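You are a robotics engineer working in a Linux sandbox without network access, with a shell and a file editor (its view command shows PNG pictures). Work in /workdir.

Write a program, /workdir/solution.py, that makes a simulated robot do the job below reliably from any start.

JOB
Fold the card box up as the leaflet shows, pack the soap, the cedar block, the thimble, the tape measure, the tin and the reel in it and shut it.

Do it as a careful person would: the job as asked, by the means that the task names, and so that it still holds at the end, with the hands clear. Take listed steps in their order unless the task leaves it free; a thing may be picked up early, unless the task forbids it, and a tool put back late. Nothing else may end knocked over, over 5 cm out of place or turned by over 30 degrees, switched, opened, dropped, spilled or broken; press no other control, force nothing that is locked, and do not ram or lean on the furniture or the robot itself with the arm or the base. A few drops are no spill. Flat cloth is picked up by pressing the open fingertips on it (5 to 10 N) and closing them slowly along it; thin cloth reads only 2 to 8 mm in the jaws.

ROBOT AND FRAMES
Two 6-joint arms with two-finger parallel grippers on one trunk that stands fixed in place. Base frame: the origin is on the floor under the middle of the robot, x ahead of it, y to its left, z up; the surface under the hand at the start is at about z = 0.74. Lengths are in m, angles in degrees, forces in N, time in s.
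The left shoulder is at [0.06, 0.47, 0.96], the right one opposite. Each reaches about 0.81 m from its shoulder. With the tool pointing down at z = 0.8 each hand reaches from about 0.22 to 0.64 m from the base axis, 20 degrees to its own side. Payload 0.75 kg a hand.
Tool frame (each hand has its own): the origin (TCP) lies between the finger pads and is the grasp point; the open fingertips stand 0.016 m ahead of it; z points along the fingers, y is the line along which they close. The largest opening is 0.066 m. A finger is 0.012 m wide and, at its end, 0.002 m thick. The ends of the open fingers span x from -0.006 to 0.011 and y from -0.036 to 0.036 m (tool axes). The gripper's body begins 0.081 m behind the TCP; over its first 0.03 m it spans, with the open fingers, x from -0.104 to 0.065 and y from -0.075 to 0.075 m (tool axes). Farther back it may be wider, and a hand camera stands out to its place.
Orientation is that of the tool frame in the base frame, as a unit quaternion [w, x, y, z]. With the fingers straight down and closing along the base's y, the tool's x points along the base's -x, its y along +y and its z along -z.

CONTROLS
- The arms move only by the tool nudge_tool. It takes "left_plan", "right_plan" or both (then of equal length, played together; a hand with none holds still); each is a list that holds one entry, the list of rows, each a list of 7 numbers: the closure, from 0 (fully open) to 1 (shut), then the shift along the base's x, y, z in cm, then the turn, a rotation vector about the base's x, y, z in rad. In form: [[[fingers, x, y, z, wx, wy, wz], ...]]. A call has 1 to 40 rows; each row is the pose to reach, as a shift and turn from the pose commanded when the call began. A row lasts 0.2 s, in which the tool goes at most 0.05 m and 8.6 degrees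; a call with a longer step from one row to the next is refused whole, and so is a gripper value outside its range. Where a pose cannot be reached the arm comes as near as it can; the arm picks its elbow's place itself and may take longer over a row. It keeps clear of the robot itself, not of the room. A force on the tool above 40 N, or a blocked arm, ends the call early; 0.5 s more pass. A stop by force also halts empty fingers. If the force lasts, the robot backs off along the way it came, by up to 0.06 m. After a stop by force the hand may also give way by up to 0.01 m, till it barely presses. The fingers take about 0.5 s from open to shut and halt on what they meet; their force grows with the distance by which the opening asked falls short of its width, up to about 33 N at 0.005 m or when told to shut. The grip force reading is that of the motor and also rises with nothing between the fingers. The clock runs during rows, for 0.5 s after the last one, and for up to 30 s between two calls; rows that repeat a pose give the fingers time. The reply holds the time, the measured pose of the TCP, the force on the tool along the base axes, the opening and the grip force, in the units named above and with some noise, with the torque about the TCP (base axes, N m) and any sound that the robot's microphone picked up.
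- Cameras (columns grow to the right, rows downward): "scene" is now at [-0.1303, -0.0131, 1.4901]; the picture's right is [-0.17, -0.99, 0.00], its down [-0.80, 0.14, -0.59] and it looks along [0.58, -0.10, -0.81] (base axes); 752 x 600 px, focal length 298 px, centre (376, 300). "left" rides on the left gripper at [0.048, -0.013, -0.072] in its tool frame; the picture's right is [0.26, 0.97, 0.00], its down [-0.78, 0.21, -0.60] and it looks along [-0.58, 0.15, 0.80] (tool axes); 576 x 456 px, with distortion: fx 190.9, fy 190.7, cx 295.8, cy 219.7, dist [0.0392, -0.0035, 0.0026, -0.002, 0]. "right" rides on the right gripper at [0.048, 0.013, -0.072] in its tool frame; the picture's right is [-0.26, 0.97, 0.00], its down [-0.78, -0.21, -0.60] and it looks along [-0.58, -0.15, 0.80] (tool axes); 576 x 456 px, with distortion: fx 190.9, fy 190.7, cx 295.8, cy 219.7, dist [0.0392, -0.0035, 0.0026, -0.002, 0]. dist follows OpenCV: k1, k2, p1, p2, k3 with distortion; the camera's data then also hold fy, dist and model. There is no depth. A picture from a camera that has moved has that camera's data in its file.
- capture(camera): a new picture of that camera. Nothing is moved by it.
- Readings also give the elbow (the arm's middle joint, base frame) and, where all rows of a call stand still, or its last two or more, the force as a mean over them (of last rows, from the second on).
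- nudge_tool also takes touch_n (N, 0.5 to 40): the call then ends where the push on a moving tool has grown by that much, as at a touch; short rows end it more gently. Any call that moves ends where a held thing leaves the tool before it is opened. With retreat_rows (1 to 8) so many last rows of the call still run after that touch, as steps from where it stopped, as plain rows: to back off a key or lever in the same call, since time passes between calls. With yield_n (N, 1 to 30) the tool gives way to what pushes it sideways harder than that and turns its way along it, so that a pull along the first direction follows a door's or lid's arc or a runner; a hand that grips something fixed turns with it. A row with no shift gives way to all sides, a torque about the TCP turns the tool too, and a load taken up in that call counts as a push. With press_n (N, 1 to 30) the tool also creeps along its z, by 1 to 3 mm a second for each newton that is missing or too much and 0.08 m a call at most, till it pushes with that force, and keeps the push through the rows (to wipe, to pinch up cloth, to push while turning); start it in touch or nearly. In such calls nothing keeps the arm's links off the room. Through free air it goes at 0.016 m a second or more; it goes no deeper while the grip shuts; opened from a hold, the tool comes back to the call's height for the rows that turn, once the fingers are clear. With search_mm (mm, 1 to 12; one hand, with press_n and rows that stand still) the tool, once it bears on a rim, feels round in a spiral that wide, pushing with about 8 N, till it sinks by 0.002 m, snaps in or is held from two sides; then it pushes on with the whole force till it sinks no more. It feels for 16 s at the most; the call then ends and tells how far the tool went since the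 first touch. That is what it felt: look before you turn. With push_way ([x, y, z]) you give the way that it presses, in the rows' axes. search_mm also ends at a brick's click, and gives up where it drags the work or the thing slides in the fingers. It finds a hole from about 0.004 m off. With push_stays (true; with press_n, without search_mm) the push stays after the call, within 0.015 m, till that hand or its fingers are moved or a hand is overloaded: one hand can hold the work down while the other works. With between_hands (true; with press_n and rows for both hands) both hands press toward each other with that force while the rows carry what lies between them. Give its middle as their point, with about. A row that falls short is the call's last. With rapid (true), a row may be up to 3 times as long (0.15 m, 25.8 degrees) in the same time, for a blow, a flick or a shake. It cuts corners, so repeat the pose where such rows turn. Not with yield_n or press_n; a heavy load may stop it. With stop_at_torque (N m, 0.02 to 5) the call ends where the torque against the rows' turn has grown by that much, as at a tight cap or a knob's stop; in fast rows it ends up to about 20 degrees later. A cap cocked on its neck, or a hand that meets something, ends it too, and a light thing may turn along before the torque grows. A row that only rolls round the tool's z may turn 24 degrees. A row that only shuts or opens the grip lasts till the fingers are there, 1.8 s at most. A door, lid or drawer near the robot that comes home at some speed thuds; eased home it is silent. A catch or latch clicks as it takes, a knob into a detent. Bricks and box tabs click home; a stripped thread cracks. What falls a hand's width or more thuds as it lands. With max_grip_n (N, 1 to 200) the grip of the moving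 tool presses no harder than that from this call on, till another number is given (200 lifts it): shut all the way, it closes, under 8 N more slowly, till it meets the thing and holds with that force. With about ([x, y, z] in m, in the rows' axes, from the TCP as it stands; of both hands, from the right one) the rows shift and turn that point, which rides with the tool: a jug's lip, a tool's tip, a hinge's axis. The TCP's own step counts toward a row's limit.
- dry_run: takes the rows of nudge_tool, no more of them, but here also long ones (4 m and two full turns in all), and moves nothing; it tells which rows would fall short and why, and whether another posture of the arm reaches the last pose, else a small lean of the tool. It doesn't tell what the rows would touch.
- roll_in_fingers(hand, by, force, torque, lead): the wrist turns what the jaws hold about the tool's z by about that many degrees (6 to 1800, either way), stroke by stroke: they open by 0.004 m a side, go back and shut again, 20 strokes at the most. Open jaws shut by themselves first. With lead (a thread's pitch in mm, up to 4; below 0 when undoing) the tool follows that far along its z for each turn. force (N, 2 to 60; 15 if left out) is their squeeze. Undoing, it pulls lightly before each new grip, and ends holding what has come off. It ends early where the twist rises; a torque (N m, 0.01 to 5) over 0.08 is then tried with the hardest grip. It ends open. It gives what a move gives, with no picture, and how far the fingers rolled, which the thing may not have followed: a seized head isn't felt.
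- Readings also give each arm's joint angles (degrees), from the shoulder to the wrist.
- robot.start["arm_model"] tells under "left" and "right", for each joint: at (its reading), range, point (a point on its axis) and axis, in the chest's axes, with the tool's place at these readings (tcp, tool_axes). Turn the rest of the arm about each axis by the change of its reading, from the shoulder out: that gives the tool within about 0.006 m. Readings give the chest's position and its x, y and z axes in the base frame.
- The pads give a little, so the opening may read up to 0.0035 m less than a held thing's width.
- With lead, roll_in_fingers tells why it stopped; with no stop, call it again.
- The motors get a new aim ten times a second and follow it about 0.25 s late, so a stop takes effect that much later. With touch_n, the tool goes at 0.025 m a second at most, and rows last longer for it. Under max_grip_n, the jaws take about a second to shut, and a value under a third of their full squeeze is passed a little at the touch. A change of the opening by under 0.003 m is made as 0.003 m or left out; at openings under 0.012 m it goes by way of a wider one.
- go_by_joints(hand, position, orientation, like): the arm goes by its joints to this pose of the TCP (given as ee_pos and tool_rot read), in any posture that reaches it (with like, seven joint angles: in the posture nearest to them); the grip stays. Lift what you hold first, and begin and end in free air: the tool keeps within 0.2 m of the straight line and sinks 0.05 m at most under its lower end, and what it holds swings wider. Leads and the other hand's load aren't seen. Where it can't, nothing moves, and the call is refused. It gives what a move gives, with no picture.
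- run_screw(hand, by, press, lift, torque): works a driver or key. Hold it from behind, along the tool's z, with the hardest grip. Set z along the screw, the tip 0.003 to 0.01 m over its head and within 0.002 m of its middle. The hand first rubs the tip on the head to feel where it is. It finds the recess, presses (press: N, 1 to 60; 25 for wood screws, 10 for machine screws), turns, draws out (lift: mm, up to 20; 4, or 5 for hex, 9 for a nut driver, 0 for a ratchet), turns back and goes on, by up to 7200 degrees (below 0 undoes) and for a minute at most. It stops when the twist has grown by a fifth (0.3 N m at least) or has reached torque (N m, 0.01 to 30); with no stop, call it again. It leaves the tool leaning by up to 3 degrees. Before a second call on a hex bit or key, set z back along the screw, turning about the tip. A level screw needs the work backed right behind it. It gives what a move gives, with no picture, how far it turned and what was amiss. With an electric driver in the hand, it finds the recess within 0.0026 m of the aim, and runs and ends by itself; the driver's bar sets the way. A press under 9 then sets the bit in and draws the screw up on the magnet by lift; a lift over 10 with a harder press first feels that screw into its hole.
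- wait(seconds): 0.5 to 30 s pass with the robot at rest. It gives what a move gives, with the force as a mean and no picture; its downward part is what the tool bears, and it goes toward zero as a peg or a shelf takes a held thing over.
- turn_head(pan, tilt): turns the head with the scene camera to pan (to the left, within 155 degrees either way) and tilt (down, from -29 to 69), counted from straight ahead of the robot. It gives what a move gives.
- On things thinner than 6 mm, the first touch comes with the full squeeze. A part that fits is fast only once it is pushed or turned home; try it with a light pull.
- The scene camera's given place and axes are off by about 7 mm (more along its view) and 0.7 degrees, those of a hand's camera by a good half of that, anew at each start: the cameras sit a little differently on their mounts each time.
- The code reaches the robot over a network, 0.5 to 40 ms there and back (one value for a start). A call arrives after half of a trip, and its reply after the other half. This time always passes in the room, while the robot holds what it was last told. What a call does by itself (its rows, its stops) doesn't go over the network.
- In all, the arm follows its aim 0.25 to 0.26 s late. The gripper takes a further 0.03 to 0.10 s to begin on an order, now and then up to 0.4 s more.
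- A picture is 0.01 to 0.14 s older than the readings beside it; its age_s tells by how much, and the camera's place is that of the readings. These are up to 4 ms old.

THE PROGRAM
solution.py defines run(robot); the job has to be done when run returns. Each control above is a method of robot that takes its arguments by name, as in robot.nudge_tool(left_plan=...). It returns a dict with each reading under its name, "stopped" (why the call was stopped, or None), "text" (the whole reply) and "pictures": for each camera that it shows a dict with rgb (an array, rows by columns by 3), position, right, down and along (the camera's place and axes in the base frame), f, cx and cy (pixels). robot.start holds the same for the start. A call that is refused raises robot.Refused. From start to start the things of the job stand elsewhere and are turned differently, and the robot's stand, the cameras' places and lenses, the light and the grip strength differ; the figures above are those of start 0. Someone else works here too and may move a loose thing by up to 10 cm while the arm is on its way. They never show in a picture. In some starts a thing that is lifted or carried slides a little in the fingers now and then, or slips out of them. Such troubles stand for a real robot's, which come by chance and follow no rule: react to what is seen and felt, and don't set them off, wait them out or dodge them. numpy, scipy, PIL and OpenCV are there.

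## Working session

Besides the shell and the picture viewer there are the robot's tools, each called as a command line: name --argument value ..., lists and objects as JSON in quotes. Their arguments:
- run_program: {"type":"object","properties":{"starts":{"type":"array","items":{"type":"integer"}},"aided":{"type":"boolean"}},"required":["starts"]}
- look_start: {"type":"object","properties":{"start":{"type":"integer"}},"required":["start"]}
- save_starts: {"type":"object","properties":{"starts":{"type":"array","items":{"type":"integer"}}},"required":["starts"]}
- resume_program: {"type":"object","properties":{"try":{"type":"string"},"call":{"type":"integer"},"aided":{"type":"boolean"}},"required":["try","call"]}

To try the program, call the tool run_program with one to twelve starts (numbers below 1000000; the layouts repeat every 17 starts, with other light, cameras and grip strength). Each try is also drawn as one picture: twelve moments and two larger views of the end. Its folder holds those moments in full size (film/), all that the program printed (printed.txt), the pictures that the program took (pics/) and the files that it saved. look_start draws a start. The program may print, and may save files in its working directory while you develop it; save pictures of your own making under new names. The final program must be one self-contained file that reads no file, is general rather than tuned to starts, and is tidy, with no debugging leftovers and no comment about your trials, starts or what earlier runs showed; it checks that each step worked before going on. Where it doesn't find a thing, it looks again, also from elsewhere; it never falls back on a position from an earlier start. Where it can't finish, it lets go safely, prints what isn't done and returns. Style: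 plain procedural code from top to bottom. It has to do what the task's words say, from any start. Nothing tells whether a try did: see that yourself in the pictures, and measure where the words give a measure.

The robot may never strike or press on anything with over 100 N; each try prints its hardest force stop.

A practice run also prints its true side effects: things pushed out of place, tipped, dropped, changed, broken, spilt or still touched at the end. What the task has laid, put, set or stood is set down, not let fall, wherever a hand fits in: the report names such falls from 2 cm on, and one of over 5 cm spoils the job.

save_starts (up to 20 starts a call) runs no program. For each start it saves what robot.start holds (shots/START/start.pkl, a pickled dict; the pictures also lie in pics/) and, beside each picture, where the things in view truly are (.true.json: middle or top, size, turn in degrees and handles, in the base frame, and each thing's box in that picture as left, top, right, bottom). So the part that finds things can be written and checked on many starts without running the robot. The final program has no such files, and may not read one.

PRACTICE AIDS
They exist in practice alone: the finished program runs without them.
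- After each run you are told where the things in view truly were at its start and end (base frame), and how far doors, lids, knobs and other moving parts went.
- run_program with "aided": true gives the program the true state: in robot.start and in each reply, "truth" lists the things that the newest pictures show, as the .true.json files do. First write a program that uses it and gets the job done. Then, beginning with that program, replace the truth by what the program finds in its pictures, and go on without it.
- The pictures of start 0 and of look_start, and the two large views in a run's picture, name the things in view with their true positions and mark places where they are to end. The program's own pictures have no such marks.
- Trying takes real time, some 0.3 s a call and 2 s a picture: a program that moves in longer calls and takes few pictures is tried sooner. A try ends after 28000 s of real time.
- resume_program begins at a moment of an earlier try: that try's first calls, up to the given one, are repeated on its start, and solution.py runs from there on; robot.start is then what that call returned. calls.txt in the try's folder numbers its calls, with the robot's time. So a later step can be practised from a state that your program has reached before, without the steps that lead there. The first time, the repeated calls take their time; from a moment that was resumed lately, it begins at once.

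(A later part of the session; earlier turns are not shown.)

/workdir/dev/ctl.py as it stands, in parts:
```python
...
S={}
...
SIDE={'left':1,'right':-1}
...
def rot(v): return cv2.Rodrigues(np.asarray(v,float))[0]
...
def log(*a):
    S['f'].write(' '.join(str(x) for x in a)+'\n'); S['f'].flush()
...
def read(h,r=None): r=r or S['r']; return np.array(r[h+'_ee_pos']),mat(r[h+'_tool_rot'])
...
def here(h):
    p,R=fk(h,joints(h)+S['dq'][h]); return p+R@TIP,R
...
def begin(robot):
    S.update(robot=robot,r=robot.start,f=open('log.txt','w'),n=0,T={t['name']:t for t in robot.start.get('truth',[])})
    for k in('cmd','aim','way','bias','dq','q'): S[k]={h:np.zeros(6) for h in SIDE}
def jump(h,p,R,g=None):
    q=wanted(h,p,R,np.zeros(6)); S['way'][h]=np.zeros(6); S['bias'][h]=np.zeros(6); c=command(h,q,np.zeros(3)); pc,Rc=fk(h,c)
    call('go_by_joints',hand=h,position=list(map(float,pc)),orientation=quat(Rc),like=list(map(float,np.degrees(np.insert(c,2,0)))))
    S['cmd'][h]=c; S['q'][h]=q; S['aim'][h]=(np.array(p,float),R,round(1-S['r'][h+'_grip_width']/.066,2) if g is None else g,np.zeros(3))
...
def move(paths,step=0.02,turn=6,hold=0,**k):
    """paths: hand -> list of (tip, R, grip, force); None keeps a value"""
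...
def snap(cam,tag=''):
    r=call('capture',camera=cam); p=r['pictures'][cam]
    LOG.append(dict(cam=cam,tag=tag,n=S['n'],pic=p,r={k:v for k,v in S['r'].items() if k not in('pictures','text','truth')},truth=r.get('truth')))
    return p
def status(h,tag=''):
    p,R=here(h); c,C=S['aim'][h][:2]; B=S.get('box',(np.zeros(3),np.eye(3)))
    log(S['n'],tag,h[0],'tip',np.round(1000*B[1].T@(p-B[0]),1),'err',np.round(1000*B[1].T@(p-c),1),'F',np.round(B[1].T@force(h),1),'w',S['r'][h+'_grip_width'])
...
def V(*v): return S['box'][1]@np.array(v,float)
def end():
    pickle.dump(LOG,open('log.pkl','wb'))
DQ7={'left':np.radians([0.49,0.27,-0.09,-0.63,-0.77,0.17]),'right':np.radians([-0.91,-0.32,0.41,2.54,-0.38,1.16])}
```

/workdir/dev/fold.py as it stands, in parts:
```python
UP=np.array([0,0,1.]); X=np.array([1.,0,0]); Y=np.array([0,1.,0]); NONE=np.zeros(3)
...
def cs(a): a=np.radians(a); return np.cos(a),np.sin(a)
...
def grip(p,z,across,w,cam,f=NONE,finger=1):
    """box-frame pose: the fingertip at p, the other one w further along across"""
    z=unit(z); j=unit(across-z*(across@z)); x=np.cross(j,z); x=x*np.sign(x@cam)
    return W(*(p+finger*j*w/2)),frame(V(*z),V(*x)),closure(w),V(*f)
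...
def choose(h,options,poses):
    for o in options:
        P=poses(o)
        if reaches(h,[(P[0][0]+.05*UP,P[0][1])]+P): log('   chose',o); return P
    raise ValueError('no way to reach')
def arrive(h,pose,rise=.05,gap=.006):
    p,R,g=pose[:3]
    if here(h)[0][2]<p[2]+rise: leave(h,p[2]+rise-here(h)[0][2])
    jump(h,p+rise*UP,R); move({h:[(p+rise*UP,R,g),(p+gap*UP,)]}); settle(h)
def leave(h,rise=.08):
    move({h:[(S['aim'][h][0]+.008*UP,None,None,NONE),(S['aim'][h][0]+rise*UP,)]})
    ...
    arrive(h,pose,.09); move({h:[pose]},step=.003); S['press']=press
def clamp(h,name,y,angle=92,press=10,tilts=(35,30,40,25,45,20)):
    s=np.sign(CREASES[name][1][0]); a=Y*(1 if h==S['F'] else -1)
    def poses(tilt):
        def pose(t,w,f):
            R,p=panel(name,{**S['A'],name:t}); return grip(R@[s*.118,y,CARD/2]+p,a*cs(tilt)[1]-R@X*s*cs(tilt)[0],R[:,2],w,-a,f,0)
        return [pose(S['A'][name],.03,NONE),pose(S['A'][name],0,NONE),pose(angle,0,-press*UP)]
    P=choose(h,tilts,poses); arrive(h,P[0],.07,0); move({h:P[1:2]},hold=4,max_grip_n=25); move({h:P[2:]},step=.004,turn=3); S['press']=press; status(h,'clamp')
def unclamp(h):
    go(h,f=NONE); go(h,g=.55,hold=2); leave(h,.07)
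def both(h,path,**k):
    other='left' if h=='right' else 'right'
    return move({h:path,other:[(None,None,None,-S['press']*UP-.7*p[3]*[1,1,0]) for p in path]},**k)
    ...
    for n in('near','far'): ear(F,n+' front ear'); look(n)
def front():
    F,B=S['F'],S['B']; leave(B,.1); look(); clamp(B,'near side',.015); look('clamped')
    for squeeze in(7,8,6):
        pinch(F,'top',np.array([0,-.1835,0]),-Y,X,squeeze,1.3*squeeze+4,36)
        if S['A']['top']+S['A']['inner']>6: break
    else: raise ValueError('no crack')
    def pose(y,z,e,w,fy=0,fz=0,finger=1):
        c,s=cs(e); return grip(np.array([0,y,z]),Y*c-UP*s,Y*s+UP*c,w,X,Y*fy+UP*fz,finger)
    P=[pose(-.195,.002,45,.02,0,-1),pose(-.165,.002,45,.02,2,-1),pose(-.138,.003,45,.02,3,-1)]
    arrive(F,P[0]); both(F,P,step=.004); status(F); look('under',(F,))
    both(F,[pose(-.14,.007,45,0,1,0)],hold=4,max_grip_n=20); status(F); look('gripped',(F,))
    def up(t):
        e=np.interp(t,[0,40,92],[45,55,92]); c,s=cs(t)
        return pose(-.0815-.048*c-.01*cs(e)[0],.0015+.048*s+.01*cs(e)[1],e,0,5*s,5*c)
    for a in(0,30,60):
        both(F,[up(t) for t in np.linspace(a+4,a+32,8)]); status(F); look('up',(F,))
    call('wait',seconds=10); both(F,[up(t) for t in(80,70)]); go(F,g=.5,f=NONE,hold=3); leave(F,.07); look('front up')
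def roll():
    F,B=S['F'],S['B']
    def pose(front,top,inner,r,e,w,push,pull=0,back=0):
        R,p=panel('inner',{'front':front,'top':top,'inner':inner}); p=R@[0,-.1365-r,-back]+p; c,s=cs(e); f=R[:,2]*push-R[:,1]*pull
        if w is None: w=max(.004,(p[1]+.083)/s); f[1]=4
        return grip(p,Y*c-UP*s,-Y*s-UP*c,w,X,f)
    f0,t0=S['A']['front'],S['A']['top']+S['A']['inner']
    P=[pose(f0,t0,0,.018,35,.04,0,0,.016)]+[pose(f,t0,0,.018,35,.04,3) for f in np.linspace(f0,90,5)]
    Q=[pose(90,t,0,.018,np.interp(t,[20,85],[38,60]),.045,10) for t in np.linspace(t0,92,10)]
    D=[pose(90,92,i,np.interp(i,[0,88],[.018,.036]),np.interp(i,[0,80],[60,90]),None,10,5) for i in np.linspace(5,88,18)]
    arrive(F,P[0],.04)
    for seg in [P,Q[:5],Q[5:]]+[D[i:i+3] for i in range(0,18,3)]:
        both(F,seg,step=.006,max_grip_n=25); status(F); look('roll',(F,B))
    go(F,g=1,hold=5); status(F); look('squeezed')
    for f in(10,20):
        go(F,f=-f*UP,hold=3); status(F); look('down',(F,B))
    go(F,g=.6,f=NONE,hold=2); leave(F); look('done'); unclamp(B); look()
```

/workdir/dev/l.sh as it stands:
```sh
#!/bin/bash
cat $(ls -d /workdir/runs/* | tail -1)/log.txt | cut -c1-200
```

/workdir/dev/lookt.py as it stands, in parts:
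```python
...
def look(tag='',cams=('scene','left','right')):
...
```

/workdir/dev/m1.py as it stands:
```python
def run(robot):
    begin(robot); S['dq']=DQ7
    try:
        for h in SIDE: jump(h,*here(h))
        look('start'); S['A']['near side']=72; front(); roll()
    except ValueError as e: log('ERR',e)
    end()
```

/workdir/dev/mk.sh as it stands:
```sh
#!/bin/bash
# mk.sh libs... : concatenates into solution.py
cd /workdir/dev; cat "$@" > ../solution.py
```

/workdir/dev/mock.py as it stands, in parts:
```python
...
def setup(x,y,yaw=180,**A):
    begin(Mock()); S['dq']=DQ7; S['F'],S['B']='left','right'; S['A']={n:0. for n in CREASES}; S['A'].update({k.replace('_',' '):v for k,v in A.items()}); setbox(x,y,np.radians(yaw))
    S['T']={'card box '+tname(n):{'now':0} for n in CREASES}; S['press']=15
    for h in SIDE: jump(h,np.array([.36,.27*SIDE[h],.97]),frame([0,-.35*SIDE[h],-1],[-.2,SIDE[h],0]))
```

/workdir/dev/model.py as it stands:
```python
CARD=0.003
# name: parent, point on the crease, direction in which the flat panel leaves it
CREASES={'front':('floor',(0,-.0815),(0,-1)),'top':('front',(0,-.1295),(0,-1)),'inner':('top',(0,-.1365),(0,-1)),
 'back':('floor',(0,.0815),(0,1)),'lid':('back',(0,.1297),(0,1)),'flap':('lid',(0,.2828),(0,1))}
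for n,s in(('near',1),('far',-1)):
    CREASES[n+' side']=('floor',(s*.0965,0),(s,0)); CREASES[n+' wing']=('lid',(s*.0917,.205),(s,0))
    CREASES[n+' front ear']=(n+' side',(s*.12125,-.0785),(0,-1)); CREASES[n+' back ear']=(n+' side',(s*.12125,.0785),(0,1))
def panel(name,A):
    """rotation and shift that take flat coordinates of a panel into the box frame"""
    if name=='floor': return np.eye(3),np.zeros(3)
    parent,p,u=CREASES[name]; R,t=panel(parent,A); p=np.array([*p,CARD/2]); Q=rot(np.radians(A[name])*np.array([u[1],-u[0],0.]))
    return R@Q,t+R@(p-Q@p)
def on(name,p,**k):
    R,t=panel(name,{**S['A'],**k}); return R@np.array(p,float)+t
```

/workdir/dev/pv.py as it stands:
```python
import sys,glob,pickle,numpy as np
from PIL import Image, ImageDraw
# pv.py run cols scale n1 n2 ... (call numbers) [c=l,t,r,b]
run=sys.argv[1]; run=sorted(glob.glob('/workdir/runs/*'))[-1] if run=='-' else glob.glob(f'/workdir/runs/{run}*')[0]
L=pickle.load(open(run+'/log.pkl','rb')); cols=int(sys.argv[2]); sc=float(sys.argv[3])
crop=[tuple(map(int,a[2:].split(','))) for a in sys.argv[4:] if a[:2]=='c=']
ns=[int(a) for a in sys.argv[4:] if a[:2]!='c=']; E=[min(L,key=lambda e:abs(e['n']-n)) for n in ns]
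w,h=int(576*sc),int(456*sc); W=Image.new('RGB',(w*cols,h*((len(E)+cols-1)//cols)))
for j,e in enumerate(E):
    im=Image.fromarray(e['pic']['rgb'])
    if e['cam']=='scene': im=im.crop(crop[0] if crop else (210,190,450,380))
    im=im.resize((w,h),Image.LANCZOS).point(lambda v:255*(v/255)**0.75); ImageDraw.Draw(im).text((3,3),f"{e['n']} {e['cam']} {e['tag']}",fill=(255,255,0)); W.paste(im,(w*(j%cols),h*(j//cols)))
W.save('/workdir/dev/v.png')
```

View /workdir/start0/pics/000_scene.png

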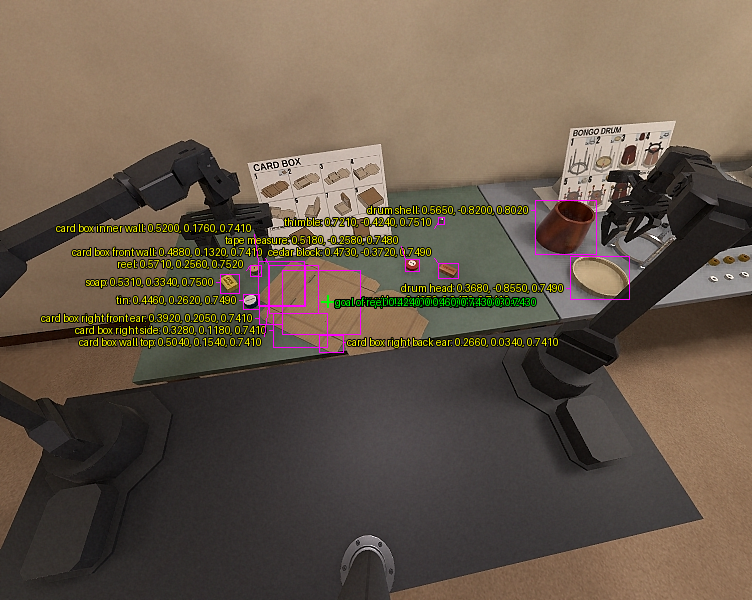

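View /workdir/dev/leaf.png

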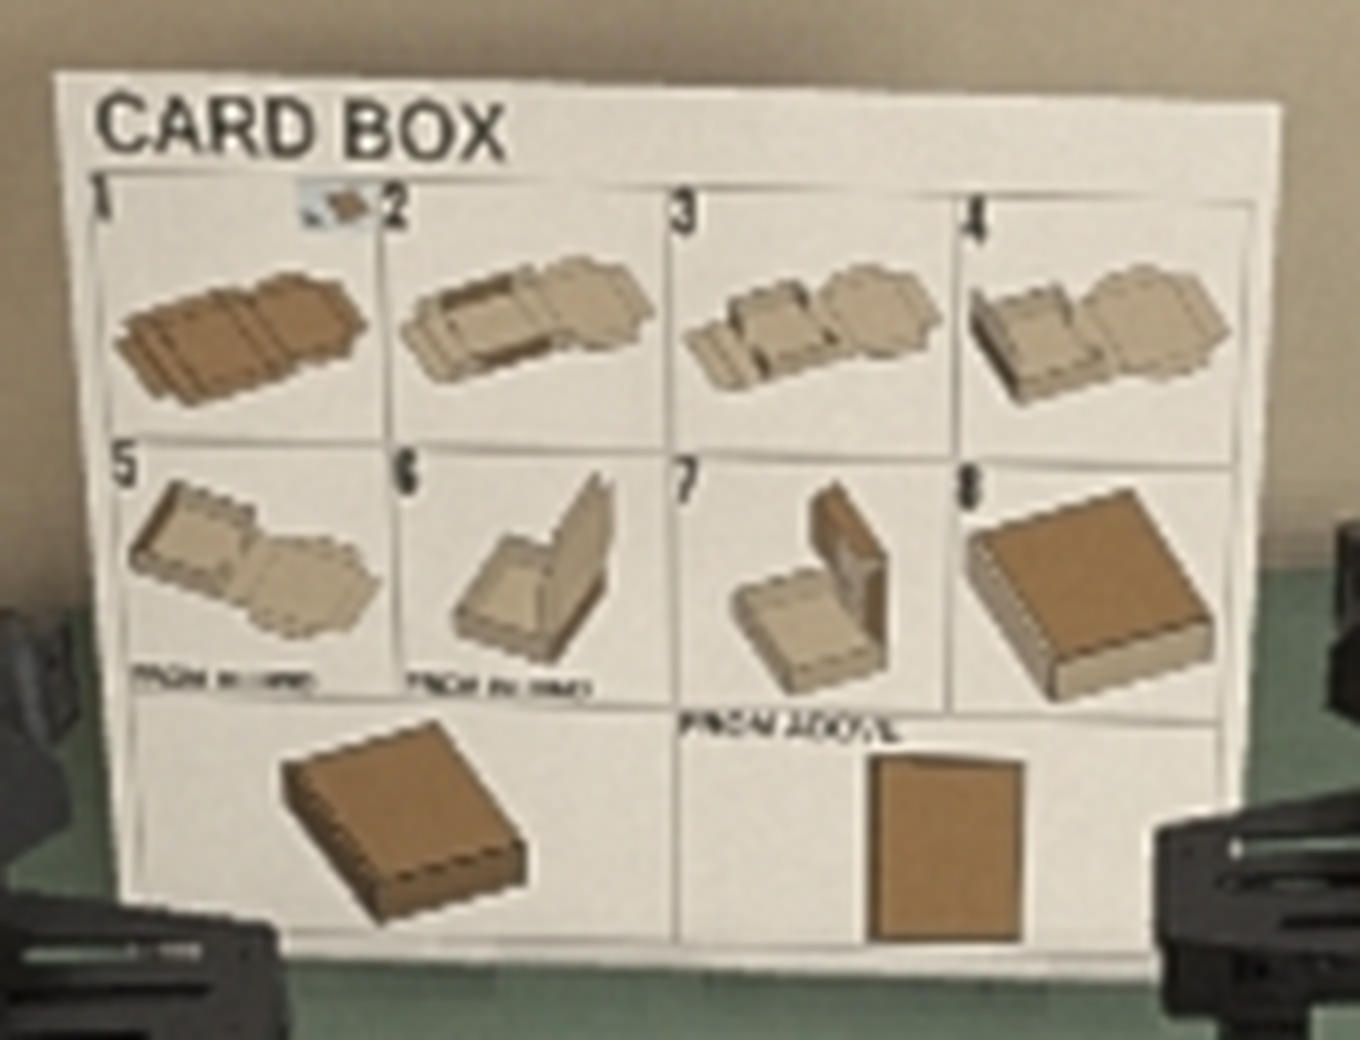

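```bash
cd /workdir && python3 -c "
import json,glob
seen={}
for f in sorted(glob.glob('shots/*/pics/*.true.json')):
    for t in json.load(open(f))['things']:
        if 'card' in t['name'] and t['name'] not in seen: seen[t['name']]=t
for n,t in seen.items(): print(n,t.get('shut_open'),t.get('handles') is not None)
print()
for s in range(17):
    T={}
    for f in glob.glob(f'shots/{s}/pics/*.true.json'):
        for t in json.load(open(f))['things']: T[t['name']]=t
    b=T['card box']
    print(s,b['centre'][:2],b['yaw'],' | '.join('%s %.2f %.2f'%(n[:4],*T[n]['centre'][:2]) for n in('soap','tin','reel','cedar block','thimble','tape measure') if n in T))
"
```

```text
card box None False
card box inside None False
card box right side [90.0, 0.0] False
card box right front ear [90.0, 0.0] True
card box right back ear [90.0, 0.0] True
card box front wall [90.0, 0.0] False
card box wall top [90.0, 0.0] False
card box inner wall [90.0, 0.0] True
card box right lid wing [90.0, 0.0] True
card box left front ear [90.0, 0.0] True
card box lid [90.0, 0.0] False
card box lid flap [90.0, 0.0] True
card box back wall [90.0, 0.0] False
card box left lid wing [90.0, 0.0] True
card box left back ear [90.0, 0.0] True
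card box left side [90.0, 0.0] False

0 [0.425, 0.047] 144.0 soap 0.53 0.33 | tin 0.45 0.26 | reel 0.57 0.26 | ceda 0.47 -0.37 | thim 0.72 -0.42 | tape 0.52 -0.26
1 [0.418, -0.011] -164.0 soap 0.49 0.22 | tin 0.65 0.12 | reel 0.34 0.23 | ceda 0.42 -0.49 | thim 0.30 -0.31 | tape 0.54 -0.48
2 [0.41, -0.001] -163.0 soap 0.31 0.28 | tin 0.42 0.29 | reel 0.48 0.30 | ceda 0.54 -0.47 | thim 0.64 -0.10 | tape 0.34 -0.44
3 [0.461, 0.038] 170.0 soap 0.33 0.25 | tin 0.58 0.31 | reel 0.50 0.27 | ceda 0.47 -0.36 | thim 0.67 -0.25 | tape 0.30 -0.33
4 [0.477, 0.011] 175.0 soap 0.32 0.27 | tin 0.63 0.26 | reel 0.52 0.27 | ceda 0.61 -0.36 | thim 0.28 -0.29 | tape 0.32 -0.37
5 [0.337, -0.077] -148.0 soap 0.50 0.24 | tin 0.52 0.33 | reel 0.25 0.34 | ceda 0.27 -0.31 | thim 0.37 -0.46 | tape 0.60 -0.38
6 [0.452, -0.073] 12.0 soap 0.43 0.32 | tin 0.39 0.41 | reel 0.34 0.31 | ceda 0.62 -0.49 | thim 0.49 -0.32 | tape 0.70 -0.36
7 [0.451, 0.01] -174.0 soap 0.57 0.32 | tin 0.46 0.27 | reel 0.38 0.35 | ceda 0.40 -0.36 | thim 0.61 -0.43 | tape 0.28 -0.29
8 [0.485, 0.01] 166.0 soap 0.41 0.37 | tin 0.34 0.28 | reel 0.52 0.27 | ceda 0.58 -0.46 | thim 0.53 -0.42 | tape 0.62 -0.27
9 [0.477, -0.007] 171.0 soap 0.47 0.28 | tin 0.65 0.23 | reel 0.55 0.23 | ceda 0.65 -0.23 | thim 0.51 -0.42 | tape 0.60 -0.39
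10 [0.377, 0.029] -161.0 soap 0.29 0.29 | tin 0.43 0.29 | reel 0.64 0.37 | ceda 0.33 -0.47 | thim 0.62 -0.39 | tape 0.55 -0.45
11 [0.443, -0.026] -3.0 soap 0.57 0.42 | tin 0.74 0.34 | reel 0.53 0.33 | ceda 0.35 -0.34 | thim 0.63 -0.06 | tape 0.63 -0.29
12 [0.418, 0.077] 178.0 soap 0.36 0.34 | tin 0.34 0.42 | reel 0.63 0.41 | ceda 0.57 -0.32 | thim 0.62 -0.19 | tape 0.49 -0.32
13 [0.447, 0.075] 166.0 soap 0.51 0.41 | tin 0.29 0.39 | reel 0.64 0.09 | ceda 0.36 -0.33 | thim 0.53 -0.26 | tape 0.70 -0.30
14 [0.381, 0.02] -167.0 soap 0.44 0.38 | tin 0.59 0.35 | reel 0.38 0.33 | ceda 0.31 -0.43 | thim 0.35 -0.34 | tape 0.45 -0.45
15 [0.405, -0.031] 161.0 soap 0.34 0.28 | tin 0.46 0.41 | reel 0.53 0.25 | ceda 0.55 -0.34 | thim 0.47 -0.43 | tape 0.31 -0.45
16 [0.414, 0.1] 179.0 soap 0.24 0.25 | tin 0.56 0.28 | reel 0.31 0.43 | ceda 0.33 -0.38 | thim 0.47 -0.28 | tape 0.49 -0.34
```

```bash
cd /workdir/dev && python3 - <<'E'
s=open('fold.py').read()
a=s.index('def clamp('); b=s.index('def unclamp')
s=s[:a]+'''def wallpose(angle,w,f,lift=0):
    """pose of the hand that holds a side wall; lift tips the blank so that its end far from that hand rises"""
    h,name,y,tilt=S['clamp']; s=np.sign(CREASES[name][1][0]); a=Y*(1 if h==S['F'] else -1)
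    R,p=panel(name,{**S['A'],name:angle}); c=np.array([s*.0965,-.18 if h==S['F'] else .3,0])
    Q=rot(np.cross(a,UP)*lift/.5)@rot(np.cross(-s*X,UP)*lift*3)
    return grip(Q@(R@[s*.118,y,CARD/2]+p-c)+c,Q@(a*cs(tilt)[1]-R@X*s*cs(tilt)[0]),Q@R[:,2],w,-a,f,0)
def clamp(h,name,y,tilts=(35,30,40,25,45,20)):
    def poses(tilt):
        S['clamp']=h,name,y,tilt; return [wallpose(S['A'][name],.03,NONE),wallpose(S['A'][name],0,NONE),wallpose(92,0,NONE)]
    P=choose(h,tilts,poses); arrive(h,P[0],.07,0); move({h:P[1:2]},hold=4,max_grip_n=25); status(h,'clamp'); S['rest']=S['A'][name]
def upright(press=10):
    move({S['clamp'][0]:[wallpose(92,0,-press*UP)]},step=.004,turn=3); S['press']=press
'''+s[b:]
a=s.index('def front():'); b=s.index("    both(F,[pose(-.14,.007")
s=s[:a]+'''def front():
    F,B=S['F'],S['B']; leave(B,.1); look(); clamp(B,'near side',.015); look('clamped')
    def pose(y,z,e,w,fy=0,fz=0,finger=1):
        c,s=cs(e); return grip(np.array([0,y,z]),Y*c-UP*s,Y*s+UP*c,w,X,Y*fy+UP*fz,finger)
    arrive(F,pose(-.23,.003,45,.06),gap=.002)
    move({B:[wallpose(S['rest'],0,UP,.025)]},step=.004); snap('scene'); snap(F); log([S['T']['card box '+n]['handles'] for n in('inner wall','lid flap')],S['T']['card box']['tilt'])
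    move({F:[pose(-.165,.003,45,.06)]},step=.008); status(F); snap(F)
    move({B:[wallpose(S['rest'],0,-4*UP)]},step=.004); upright(); look('lowered',(F,))
    both(F,[pose(-.16,.002,45,.03,2,-1),pose(-.138,.003,45,.02,3,-1)],step=.004); status(F); look('under',(F,))
'''+s[b:]
open('fold.py','w').write(s)
E
cat > /tmp/t.py <<'E'
for f in('ctl','model','lookt','fold','mock'): exec(open(f'/workdir/dev/{f}.py').read())
setup(.42,.035,-176.6,near_side=72,far_side=72)
S['T']={k:dict(v,handles=0) for k,v in S['T'].items()}; S['T']['card box']={'tilt':0}
front(); S["A"].update(front=52,top=13); roll()
E
cd /tmp && python3 t.py; cd /workdir/dev; ./mk.sh ctl.py model.py lookt.py fold.py m1.py
```

```text
   chose 25
WARN 8 right ['sing'] [ 65.  34. 101. -22.  10. -17.]
WARN 13 right ['sing'] [ 64.  35. 100. -22.  10. -18.]
```

resume_program --try "036_start7" --call 199 --aided true

```text
start 7: the program crashed; ended at 328 s after 24 calls; force stops 0; side effects: care box right side is still touched; picture: runs/041_start7/film.png
truly, at the start (base frame, m): card box middle [0.451, 0.01, 0.741], turned -174.0 degrees; soap middle [0.57, 0.316, 0.75], turned -145.0 degrees; card box inside top [0.451, 0.009, 0.743], turned -174.0 degrees; cedar block middle [0.404, -0.362, 0.749], turned -159.0 degrees; thimble middle [0.612, -0.432, 0.751], turned -69.0 degrees; tape measure middle [0.283, -0.286, 0.748], turned -47.0 degrees; tin middle [0.456, 0.268, 0.749], turned 136.0 degrees; reel middle [0.378, 0.354, 0.752], turned -112.0 degrees; card box inner wall middle [0.434, 0.17, 0.741], turned to 0.0 degrees (shut 90.0, open 0.0); card box wall top middle [0.437, 0.143, 0.741], turned to -0.0 degrees (shut 90.0, open 0.0); card box front wall middle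 [0.44, 0.116, 0.741], turned to -0.0 degrees (shut 90.0, open 0.0); card box right front ear middle [0.32, 0.104, 0.741], turned to -0.0 degrees (shut 90.0, open 0.0); card box right side middle [0.331, -0.003, 0.741], turned to 0.0 degrees (shut 90.0, open 0.0); card box left front ear middle [0.559, 0.13, 0.741], turned to -0.0 degrees (shut 90.0, open 0.0); card box right back ear middle [0.343, -0.107, 0.741], turned to 0.0 degrees (shut 90.0, open 0.0); card box left side middle [0.571, 0.024, 0.741], turned to 0.0 degrees (shut 90.0, open 0.0)
truly, at the end (base frame, m): card box middle [0.415, 0.033, 0.753], turned -180.0 degrees; soap middle [0.57, 0.316, 0.75], turned -145.0 degrees; card box inside top [0.415, 0.031, 0.755], turned -180.0 degrees; cedar block middle [0.404, -0.362, 0.749], turned -159.0 degrees; thimble middle [0.612, -0.432, 0.751], turned -69.0 degrees; tape measure middle [0.283, -0.286, 0.748], turned -47.0 degrees; tin middle [0.456, 0.268, 0.749], turned 136.0 degrees; reel middle [0.378, 0.354, 0.752], turned -112.0 degrees; card box right side middle [0.309, 0.031, 0.778], turned to 66.3 degrees (shut 90.0, open 0.0); card box inner wall middle [0.414, 0.193, 0.76], turned to -0.0 degrees (shut 90.0, open 0.0); card box right back ear middle [0.334, -0.049, 0.784], turned to 86.6 degrees (shut 90.0, open 0.0); card box wall top middle [0.414, 0.166, 0.759], turned to 0.1 degrees (shut 90.0, open 0.0); card box right front ear middle [0.336, 0.109, 0.792], turned to 89.4 degrees (shut 90.0, open 0.0); card box front wall middle [0.414, 0.139, 0.758], turned to 0.0 degrees (shut 90.0, open 0.0); card box back wall middle [0.415, -0.073, 0.749], turned to 0.5 degrees (shut 90.0, open 0.0); card box left front ear middle [0.491, 0.112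, 0.786], turned to 85.4 degrees (shut 90.0, open 0.0)
truly, parts that move: card box inner wall turns from 90 (shut) to 0 (open) degrees: 0 at the start, 0 to 0 on the way, -0 at the end; card box wall top turns from 90 (shut) to 0 (open) degrees: -0 at the start, -0 to 0.1 on the way, 0.1 at the end; card box front wall turns from 90 (shut) to 0 (open) degrees: -0 at the start, -0 to -0 on the way, 0 at the end; card box right front ear turns from 90 (shut) to 0 (open) degrees: -0 at the start, -0 to 89.4 on the way, 89.4 at the end; card box right side turns from 90 (shut) to 0 (open) degrees: 0 at the start, 0 to 71.8 on the way, 66.3 at the end; card box left front ear turns from 90 (shut) to 0 (open) degrees: -0 at the start, -0 to 85.4 on the way, 85.4 at the end; card box right back ear turns from 90 (shut) to 0 (open) degrees: 0 at the start, 0 to 86.6 on the way, 86.6 at the end; card box left side turns from 90 (shut) to 0 (open) degrees: 0 at the start, 0 to 73.1 on the way, 73.1 at the end
Traceback (most recent call last):
  File "solution.py", line 334, in run
    look('start'); S['A']['near side']=72; front(); roll()
                                           ~~~~~^^
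  File "solution.py", line 302, in front
    move({B:[wallpose(S['rest'],0,UP,.025)]},step=.004); snap('scene'); snap(F); log([S['T']['card box '+n]['handles'] for n in('inner wall','lid flap')],S['T']['card box']['tilt'])
                                                                                      ~~~~~~^^^^^^^^^^^^^^^
KeyError: 'card box lid flap'
```

```bash
cd /workdir && dev/l.sh | sed 's/; [nf][FB]E [0-9?]*//g'
```

```text
5 start | nBE 87; fS 73 | 0.4173 0.0343 -179.7 0.742 0
9  | nS 72?; fS 73 | 0.4173 0.0342 -179.7 0.742 0
   chose 25
15 clamp r tip [103.7  14.3  21.4] err [ 0.6 -0.7 -0.5] F [ 0.2 -0.2  0.4] w 0.0019
18 clamped | nS 72; fS 73 | 0.4157 0.0343 -179.7 0.742 0
```

```bash
cd /workdir/dev && sed -i "s/for n in('inner wall','lid flap')\]/for n in('inner wall',)]/" fold.py && sed -i "s/except ValueError as e: log('ERR',e)/except Exception as e:\n        import traceback; log('ERR',traceback.format_exc()[-400:])/" m1.py && ./mk.sh ctl.py model.py lookt.py fold.py m1.py
```

```text
(no output)
```

resume_program --try "036_start7" --call 199 --aided true

```text
start 7: the program ran to its end; ended at 389 s after 96 calls; force stops 0; side effects: none; picture: runs/042_start7/film.png
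truly, at the start (base frame, m): card box middle [0.451, 0.01, 0.741], turned -174.0 degrees; soap middle [0.57, 0.316, 0.75], turned -145.0 degrees; card box inside top [0.451, 0.009, 0.743], turned -174.0 degrees; cedar block middle [0.404, -0.362, 0.749], turned -159.0 degrees; thimble middle [0.612, -0.432, 0.751], turned -69.0 degrees; tape measure middle [0.283, -0.286, 0.748], turned -47.0 degrees; tin middle [0.456, 0.268, 0.749], turned 136.0 degrees; reel middle [0.378, 0.354, 0.752], turned -112.0 degrees; card box inner wall middle [0.434, 0.17, 0.741], turned to 0.0 degrees (shut 90.0, open 0.0); card box wall top middle [0.437, 0.143, 0.741], turned to -0.0 degrees (shut 90.0, open 0.0); card box front wall middle [0.44, 0.116, 0.741], turned to -0.0 degrees (shut 90.0, open 0.0); card box right front ear middle [0.32, 0.104, 0.741], turned to -0.0 degrees (shut 90.0, open 0.0); card box right side middle [0.331, -0.003, 0.741], turned to 0.0 degrees (shut 90.0, open 0.0); card box left front ear middle [0.559, 0.13, 0.741], turned to -0.0 degrees (shut 90.0, open 0.0); card box right back ear middle [0.343, -0.107, 0.741], turned to 0.0 degrees (shut 90.0, open 0.0); card box left side middle [0.571, 0.024, 0.741], turned to 0.0 degrees (shut 90.0, open 0.0)
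truly, at the end (base frame, m): card box middle [0.418, 0.008, 0.742], turned 180.0 degrees; soap middle [0.57, 0.316, 0.75], turned -145.0 degrees; card box inside top [0.418, 0.006, 0.743], turned 180.0 degrees; cedar block middle [0.404, -0.362, 0.749], turned -159.0 degrees; tape measure middle [0.283, -0.286, 0.748], turned -47.0 degrees; tin middle [0.514, 0.256, 0.749], turned 136.0 degrees; reel middle [0.378, 0.354, 0.752], turned -112.0 degrees; card box inner wall middle [0.418, 0.136, 0.805], turned to 1.3 degrees (shut 90.0, open 0.0); card box wall top middle [0.418, 0.121, 0.782], turned to 5.1 degrees (shut 90.0, open 0.0); card box right side middle [0.318, 0.008, 0.765], turned to 80.8 degrees (shut 90.0, open 0.0); card box front wall middle [0.418, 0.104, 0.76], turned to 51.3 degrees (shut 90.0, open 0.0); card box right front ear middle [0.347, 0.086, 0.77], turned to 89.3 degrees (shut 90.0, open 0.0); card box left front ear middle [0.494, 0.088, 0.773], turned to 85.3 degrees (shut 90.0, open 0.0); card box right back ear middle [0.344, -0.072, 0.769], turned to 86.6 degrees (shut 90.0, open 0.0); card box left side middle [0.522, 0.008, 0.765], turned to 73.1 degrees (shut 90.0, open 0.0); card box back wall middle [0.418, -0.098, 0.742], turned to -0.0 degrees (shut 90.0, open 0.0)
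truly, parts that move: card box inner wall turns from 90 (shut) to 0 (open) degrees: 0 at the start, -4.3 to 10.8 on the way, 1.3 at the end; card box wall top turns from 90 (shut) to 0 (open) degrees: -0 at the start, -1.4 to 16.9 on the way, 5.1 at the end; card box front wall turns from 90 (shut) to 0 (open) degrees: -0 at the start, -0 to 90.6 on the way, 51.3 at the end; card box right front ear turns from 90 (shut) to 0 (open) degrees: -0 at the start, -0 to 90 on the way, 89.3 at the end; card box right side turns from 90 (shut) to 0 (open) degrees: 0 at the start, 0 to 92 on the way, 80.8 at the end; card box left front ear turns from 90 (shut) to 0 (open) degrees: -0 at the start, -0 to 90.5 on the way, 85.3 at the end; card box right back ear turns from 90 (shut) to 0 (open) degrees: 0 at the start, 0 to 86.6 on the way, 86.6 at the end; card box left side turns from 90 (shut) to 0 (open) degrees: 0 at the start, 0 to 73.1 on the way, 73.1 at the end
```

```bash
cd /workdir && dev/l.sh | sed 's/; [nf][FB]E [0-9?]*//g' | tail -n +5
```

```text
17 clamped | nS 72; fS 73 | 0.4171 0.0346 -179.6 0.742 0
[[[0.415, 0.21, 0.762]]] 3
23  l tip [   0.3 -143.5   22.9] err [ 0.3  0.2 -1.3] F [ 1.6 -1.2  1.2] w 0.0599
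27 lowered | front 5; top 2; inner 2; nS 91; fS 73? | 0.4153 0.0323 -179.8 0.741 0
28  l tip [   0.1 -130.4    8.8] err [ 0.1  0.6 -1.2] F [ 0.7 -3.9  0.1] w 0.02
29 under | front 13; top 8; inner 6; nS 92; fS 73? | 0.4157 0.0323 -179.8 0.741 0
30  l tip [   3.5 -133.     9.1] err [3.5 7.  2.1] F [-1.1  3.2  1.7] w 0.0037
31 gripped | front 11; top 17; inner 11; nS 92; fS 73? | 0.4151 0.0355 -178.7 0.741 0
32  l tip [   2.6 -120.1   36.5] err [2.6 8.2 1.5] F [-1.3  1.8 -5.9] w 0.0022
33 up | front 41; top 9; inner 2; nS 92; fS 73? | 0.4150 0.0380 -178.1 0.745 2
34  l tip [   1.3 -100.6   54.4] err [1.3 6.7 1.1] F [ 1.3 -3.  -4.1] w 0.0022
35 up | front 67; top 3; back 2; nS 92; fS 73? | 0.4157 0.0398 -178.0 0.748 3
36  l tip [ -0.2 -77.9  58.3] err [-0.2  1.6 -1.1] F [ 1.3 -7.4 -1.6] w 0.0022
37 up | front 90; back 2; nS 92; fS 73? | 0.4168 0.0389 -178.9 0.748 3
44 front up | front 51; top 5; nS 91; fS 73? | 0.4159 0.0387 -178.6 0.741 0
49  l tip [ -3.7 -90.9  65. ] err [-3.7  0.8  6.9] F [ 4.5 -8.2 13. ] w 0.0389
51 roll | front 64; top 4; nS 91; fS 73? | 0.4170 0.0352 179.9 0.741 0
52  l tip [  5.8 -75.7  61.9] err [2.7 9.  9.1] F [ 0.3 -4.9  9.8] w 0.044
54 roll | front 78; top 4; nS 92; fS 73? | 0.4170 0.0353 179.8 0.741 0
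55  l tip [  7.7 -86.   26.3] err [  4.6  -6.7 -12.6] F [ 1.9 -2.6  0.5] w 0.0448
57 roll | front 51; top 4; nS 92; fS 73? | 0.4171 0.0352 179.7 0.741 0
58  l tip [  9.3 -75.2  25.6] err [  6.1  -3.3 -12.4] F [ 1.5 -3.8  1.7] w 0.0322
60 roll | front 67; top 4; nS 92; fS 73? | 0.4171 0.0352 179.7 0.741 0
61  l tip [  9.6 -73.8  21.6] err [  6.3  -2.2 -11.3] F [ 1.5 -3.7  1.2] w 0.0318
63 roll | front 69; top 4; nS 92; fS 73? | 0.4172 0.0352 179.7 0.741 0
64  l tip [ 10.2 -73.7  16.1] err [  6.9  -1.4 -11.4] F [ 2.1 -4.4  1.5] w 0.0296
66 roll | front 70; top 4; nS 92; fS 73? | 0.4172 0.0352 179.7 0.741 0
67  l tip [  9.9 -74.2  13.9] err [ 6.6  0.1 -8.2] F [ 3.1 -3.9  2.4] w 0.0248
69 roll | front 75; top 4; nS 92; fS 73? | 0.4172 0.0351 179.7 0.741 0
70  l tip [  9.2 -75.2  11.5] err [ 5.8  2.2 -5.8] F [ 4.6 -7.1  3.7] w 0.0189
72 roll | front 82; top 4; nS 92; fS 73? | 0.4173 0.0350 179.7 0.741 0
73  l tip [  8.8 -78.   11.4] err [ 5.1  3.6 -1.8] F [ 1.4 -3.2 11.6] w 0.0111
75 roll | front 84; top 2; nS 92; fS 73? | 0.4173 0.0347 179.6 0.741 0
76  l tip [  8.1 -80.   11.3] err [ 4.2  1.9 -1.9] F [ 0.6 -4.3  9.5] w 0.0022
79 squeezed | front 88; inner -4; nS 92; fS 73? | 0.4179 0.0338 179.3 0.741 0
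80  l tip [  9.  -80.9  11.3] err [ 4.2  1.9 -1.9] F [ 2.3  0.3 10.3] w 0.0022
82 down | front 88; inner -4; nS 92; fS 73? | 0.4179 0.0338 179.3 0.741 0
83  l tip [  8.9 -81.   11.3] err [ 4.1  1.7 -1.9] F [ 1.3  1.6 19.9] w 0.0022
85 down | front 88; inner -4; nS 92; fS 73? | 0.4179 0.0338 179.3 0.741 0
90 done | front 76; top 6; inner 2; nS 92; fS 73? | 0.4179 0.0338 179.3 0.741 0
96  | front 51; top 5; nS 81; fS 73 | 0.4182 0.0078 180.0 0.742 0
```

```bash
cd /workdir && wc -l runs/042*/calls.txt && sed -n '1,2p;198,202p' runs/042*/calls.txt | cut -c1-150; tail -2 runs/042*/calls.txt | cut -c1-150
```

```text
295 runs/042_start7/calls.txt
1 0.8 s go_by_joints
2 1.5 s go_by_joints
198 312.4 s capture
199 312.4 s capture
200 313.2 s go_by_joints
201 313.9 s go_by_joints
202 313.9 s capture
294 389.2 s capture
295 389.2 s capture
```

```bash
cd /workdir/dev && cat >> ctl.py <<'E'
MARKS={}
def mark(name):
    MARKS[name]=pickle.dumps({k:v for k,v in S.items() if k not in('robot','f','r')}); pickle.dump(MARKS,open('marks.pkl','wb')); log('MARK',name,S['n'])
def restore():
    import base64
    S.update(pickle.loads(base64.b64decode(STATE)))
E
cat > rs.py <<'E'
import sys,glob,pickle,base64
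run=glob.glob(f'/workdir/runs/{sys.argv[1]}*')[0]; b=pickle.load(open(run+'/marks.pkl','rb'))[sys.argv[2]]
open('/workdir/dev/st.py','w').write('STATE=%r\n'%base64.b64encode(b)); print(run.split('/')[-1],pickle.loads(b)['n'])
E
python3 - <<'E'
s=open('fold.py').read()
s=s.replace("    arrive(F,P[0],.04)\n    for seg in [P,","    arrive(F,(P[0][0]-V(0,.04,0),)+P[0][1:],.06)\n    for seg in [P,")
open('fold.py','w').write(s)
E
cat > m1.py <<'E'
def run(robot):
    begin(robot); S['dq']=DQ7; S['n']=199
    try:
        for h in SIDE: jump(h,*here(h))
        look('start'); S['A']['near side']=72; mark('ears'); front(); mark('front'); roll(); mark('rolled')
    except Exception as e:
        import traceback; log('ERR',traceback.format_exc()[-400:])
    end()
E
./mk.sh ctl.py model.py lookt.py fold.py m1.py
```

```text
(no output)
```

resume_program --try "036_start7" --call 199 --aided true

```text
start 7: the program ran to its end; ended at 393 s after 94 calls; force stops 0; side effects: none; picture: runs/043_start7/film.png
truly, at the start (base frame, m): card box middle [0.451, 0.01, 0.741], turned -174.0 degrees; soap middle [0.57, 0.316, 0.75], turned -145.0 degrees; card box inside top [0.451, 0.009, 0.743], turned -174.0 degrees; cedar block middle [0.404, -0.362, 0.749], turned -159.0 degrees; thimble middle [0.612, -0.432, 0.751], turned -69.0 degrees; tape measure middle [0.283, -0.286, 0.748], turned -47.0 degrees; tin middle [0.456, 0.268, 0.749], turned 136.0 degrees; reel middle [0.378, 0.354, 0.752], turned -112.0 degrees; card box inner wall middle [0.434, 0.17, 0.741], turned to 0.0 degrees (shut 90.0, open 0.0); card box wall top middle [0.437, 0.143, 0.741], turned to -0.0 degrees (shut 90.0, open 0.0); card box front wall middle [0.44, 0.116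, 0.741], turned to -0.0 degrees (shut 90.0, open 0.0); card box right front ear middle [0.32, 0.104, 0.741], turned to -0.0 degrees (shut 90.0, open 0.0); card box right side middle [0.331, -0.003, 0.741], turned to 0.0 degrees (shut 90.0, open 0.0); card box left front ear middle [0.559, 0.13, 0.741], turned to -0.0 degrees (shut 90.0, open 0.0); card box right back ear middle [0.343, -0.107, 0.741], turned to 0.0 degrees (shut 90.0, open 0.0); card box left side middle [0.571, 0.024, 0.741], turned to 0.0 degrees (shut 90.0, open 0.0)
truly, at the end (base frame, m): card box middle [0.419, 0.037, 0.742], turned -179.0 degrees; soap middle [0.57, 0.316, 0.75], turned -145.0 degrees; card box inside top [0.419, 0.035, 0.743], turned -179.0 degrees; cedar block middle [0.404, -0.362, 0.749], turned -159.0 degrees; tape measure middle [0.283, -0.286, 0.748], turned -47.0 degrees; tin middle [0.514, 0.256, 0.749], turned 136.0 degrees; reel middle [0.378, 0.354, 0.752], turned -112.0 degrees; card box inner wall middle [0.417, 0.124, 0.794], turned to 56.6 degrees (shut 90.0, open 0.0); card box wall top middle [0.417, 0.147, 0.783], turned to 51.5 degrees (shut 90.0, open 0.0); card box right side middle [0.318, 0.035, 0.765], turned to 80.9 degrees (shut 90.0, open 0.0); card box front wall middle [0.417, 0.133, 0.761], turned to 52.4 degrees (shut 90.0, open 0.0); card box right back ear middle [0.346, -0.044, 0.769], turned to 86.6 degrees (shut 90.0, open 0.0); card box right front ear middle [0.346, 0.114, 0.77], turned to 89.4 degrees (shut 90.0, open 0.0); card box left front ear middle [0.49, 0.119, 0.77], turned to 85.1 degrees (shut 90.0, open 0.0); card box left side middle [0.52, 0.039, 0.765], turned to 79.7 degrees (shut 90.0, open 0.0); card box back wall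 middle [0.421, -0.069, 0.742], turned to -0.0 degrees (shut 90.0, open 0.0)
truly, parts that move: card box inner wall turns from 90 (shut) to 0 (open) degrees: 0 at the start, -0.9 to 99.8 on the way, 56.6 at the end; card box wall top turns from 90 (shut) to 0 (open) degrees: -0 at the start, -0 to 93.4 on the way, 51.5 at the end; card box front wall turns from 90 (shut) to 0 (open) degrees: -0 at the start, -0 to 91.2 on the way, 52.4 at the end; card box right front ear turns from 90 (shut) to 0 (open) degrees: -0 at the start, -0 to 105 on the way, 89.4 at the end; card box right side turns from 90 (shut) to 0 (open) degrees: 0 at the start, 0 to 92 on the way, 80.9 at the end; card box left front ear turns from 90 (shut) to 0 (open) degrees: -0 at the start, -0 to 106 on the way, 85.1 at the end; card box right back ear turns from 90 (shut) to 0 (open) degrees: 0 at the start, 0 to 86.6 on the way, 86.6 at the end; card box left side turns from 90 (shut) to 0 (open) degrees: 0 at the start, 0 to 92 on the way, 79.7 at the end
```

```bash
cd /workdir && dev/l.sh | sed 's/; [nf][FB]E [0-9?]*//g' | sed -n '/MARK front/,$p'
```

```text
MARK front 243
246  l tip [  1.4 -87.7  59.2] err [1.4 3.9 1.1] F [ 0.7 -3.9  1.9] w 0.04
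248 roll | front 90; top 9; inner 4; nS 91; fS 73? | 0.4153 0.0378 -178.9 0.741 0
249  l tip [  5.2 -72.7  56.4] err [5.1 8.7 3.6] F [ 0.2 -3.1  3.4] w 0.0451
251 roll | front 91; top 33; inner 12; nS 91; fS 73? | 0.4160 0.0361 179.9 0.741 0
252  l tip [  7.3 -74.8  38.4] err [ 4.9  3.  -0.5] F [0.1 0.5 7.6] w 0.0459
254 roll | front 83; top 87; inner 12; nS 91; fS 73? | 0.4160 0.0361 179.9 0.741 0
255  l tip [  6.7 -70.2  39.1] err [4.5 0.2 1.1] F [  7.  -11.3  16.5] w 0.0329
257 roll | front 82; top 93; inner 12; nS 91; fS 92 | 0.4167 0.0351 179.8 0.741 0
258  l tip [  5.1 -68.3  40.5] err [2.  2.6 7.6] F [  9.4 -13.   21. ] w 0.0326
260 roll | front 83; top 93; inner 12; nS 91; fS 92 | 0.4181 0.0326 179.1 0.741 0
261  l tip [  6.4 -69.6  41.6] err [ 1.1  4.4 14.1] F [ 10.8 -14.9  26. ] w 0.0318
263 roll | front 83; top 92; inner 13; nS 91; fS 92 | 0.4187 0.0319 178.7 0.741 0
264  l tip [  5.8 -68.7  42.8] err [-0.7  7.9 20.7] F [ 10.1 -14.8  27. ] w 0.0311
266 roll | front 84; top 90; inner 17; nS 92; fS 92 | 0.4198 0.0303 178.4 0.741 0
267  l tip [  7.3 -69.9  43.3] err [-1.  11.3 26. ] F [ 13.5 -16.9  31.4] w 0.0311
269 roll | front 84; top 85; inner 23; nS 92; fS 92 | 0.4199 0.0303 178.5 0.741 0
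270  l tip [  7.3 -69.9  43.4] err [-1.2 15.5 30.1] F [ 8.5 -9.5 33.1] w 0.0307
272 roll | front 85; top 80; inner 31; nS 92; fS 92 | 0.4200 0.0302 178.3 0.741 0
273  l tip [  6.6 -76.1  31.9] err [-2.2  9.4 18.7] F [ 3.  -5.8 22.3] w 0.0111
276 squeezed | front 90; top 72; inner 100; nS 92; fS 88 | 0.4203 0.0300 178.2 0.741 0
277  l tip [  6.9 -76.2  31.8] err [-2.3  9.5 18.6] F [ 5.  -2.5 29.5] w 0.0111
279 down | front 90; top 72; inner 100; nS 92; fS 88 | 0.4202 0.0301 178.2 0.741 0
280  l tip [  6.7 -76.3  31.8] err [-2.4  9.2 18.6] F [ 4.  -2.  35.6] w 0.0107
282 down | front 90; top 72; inner 100; nS 92; fS 88 | 0.4202 0.0302 178.2 0.741 0
287 done | front 52; top 52; inner 57; nS 91; fS 80 | 0.4184 0.0370 -178.8 0.741 0
293  | front 52; top 52; inner 57; nS 81; fS 80 | 0.4188 0.0370 -178.9 0.742 0
MARK rolled 293
```

```bash
cd /workdir && python3 dev/pv.py 043 3 0.8 253 254 260 271 272 275
```

```text
(no output)
```

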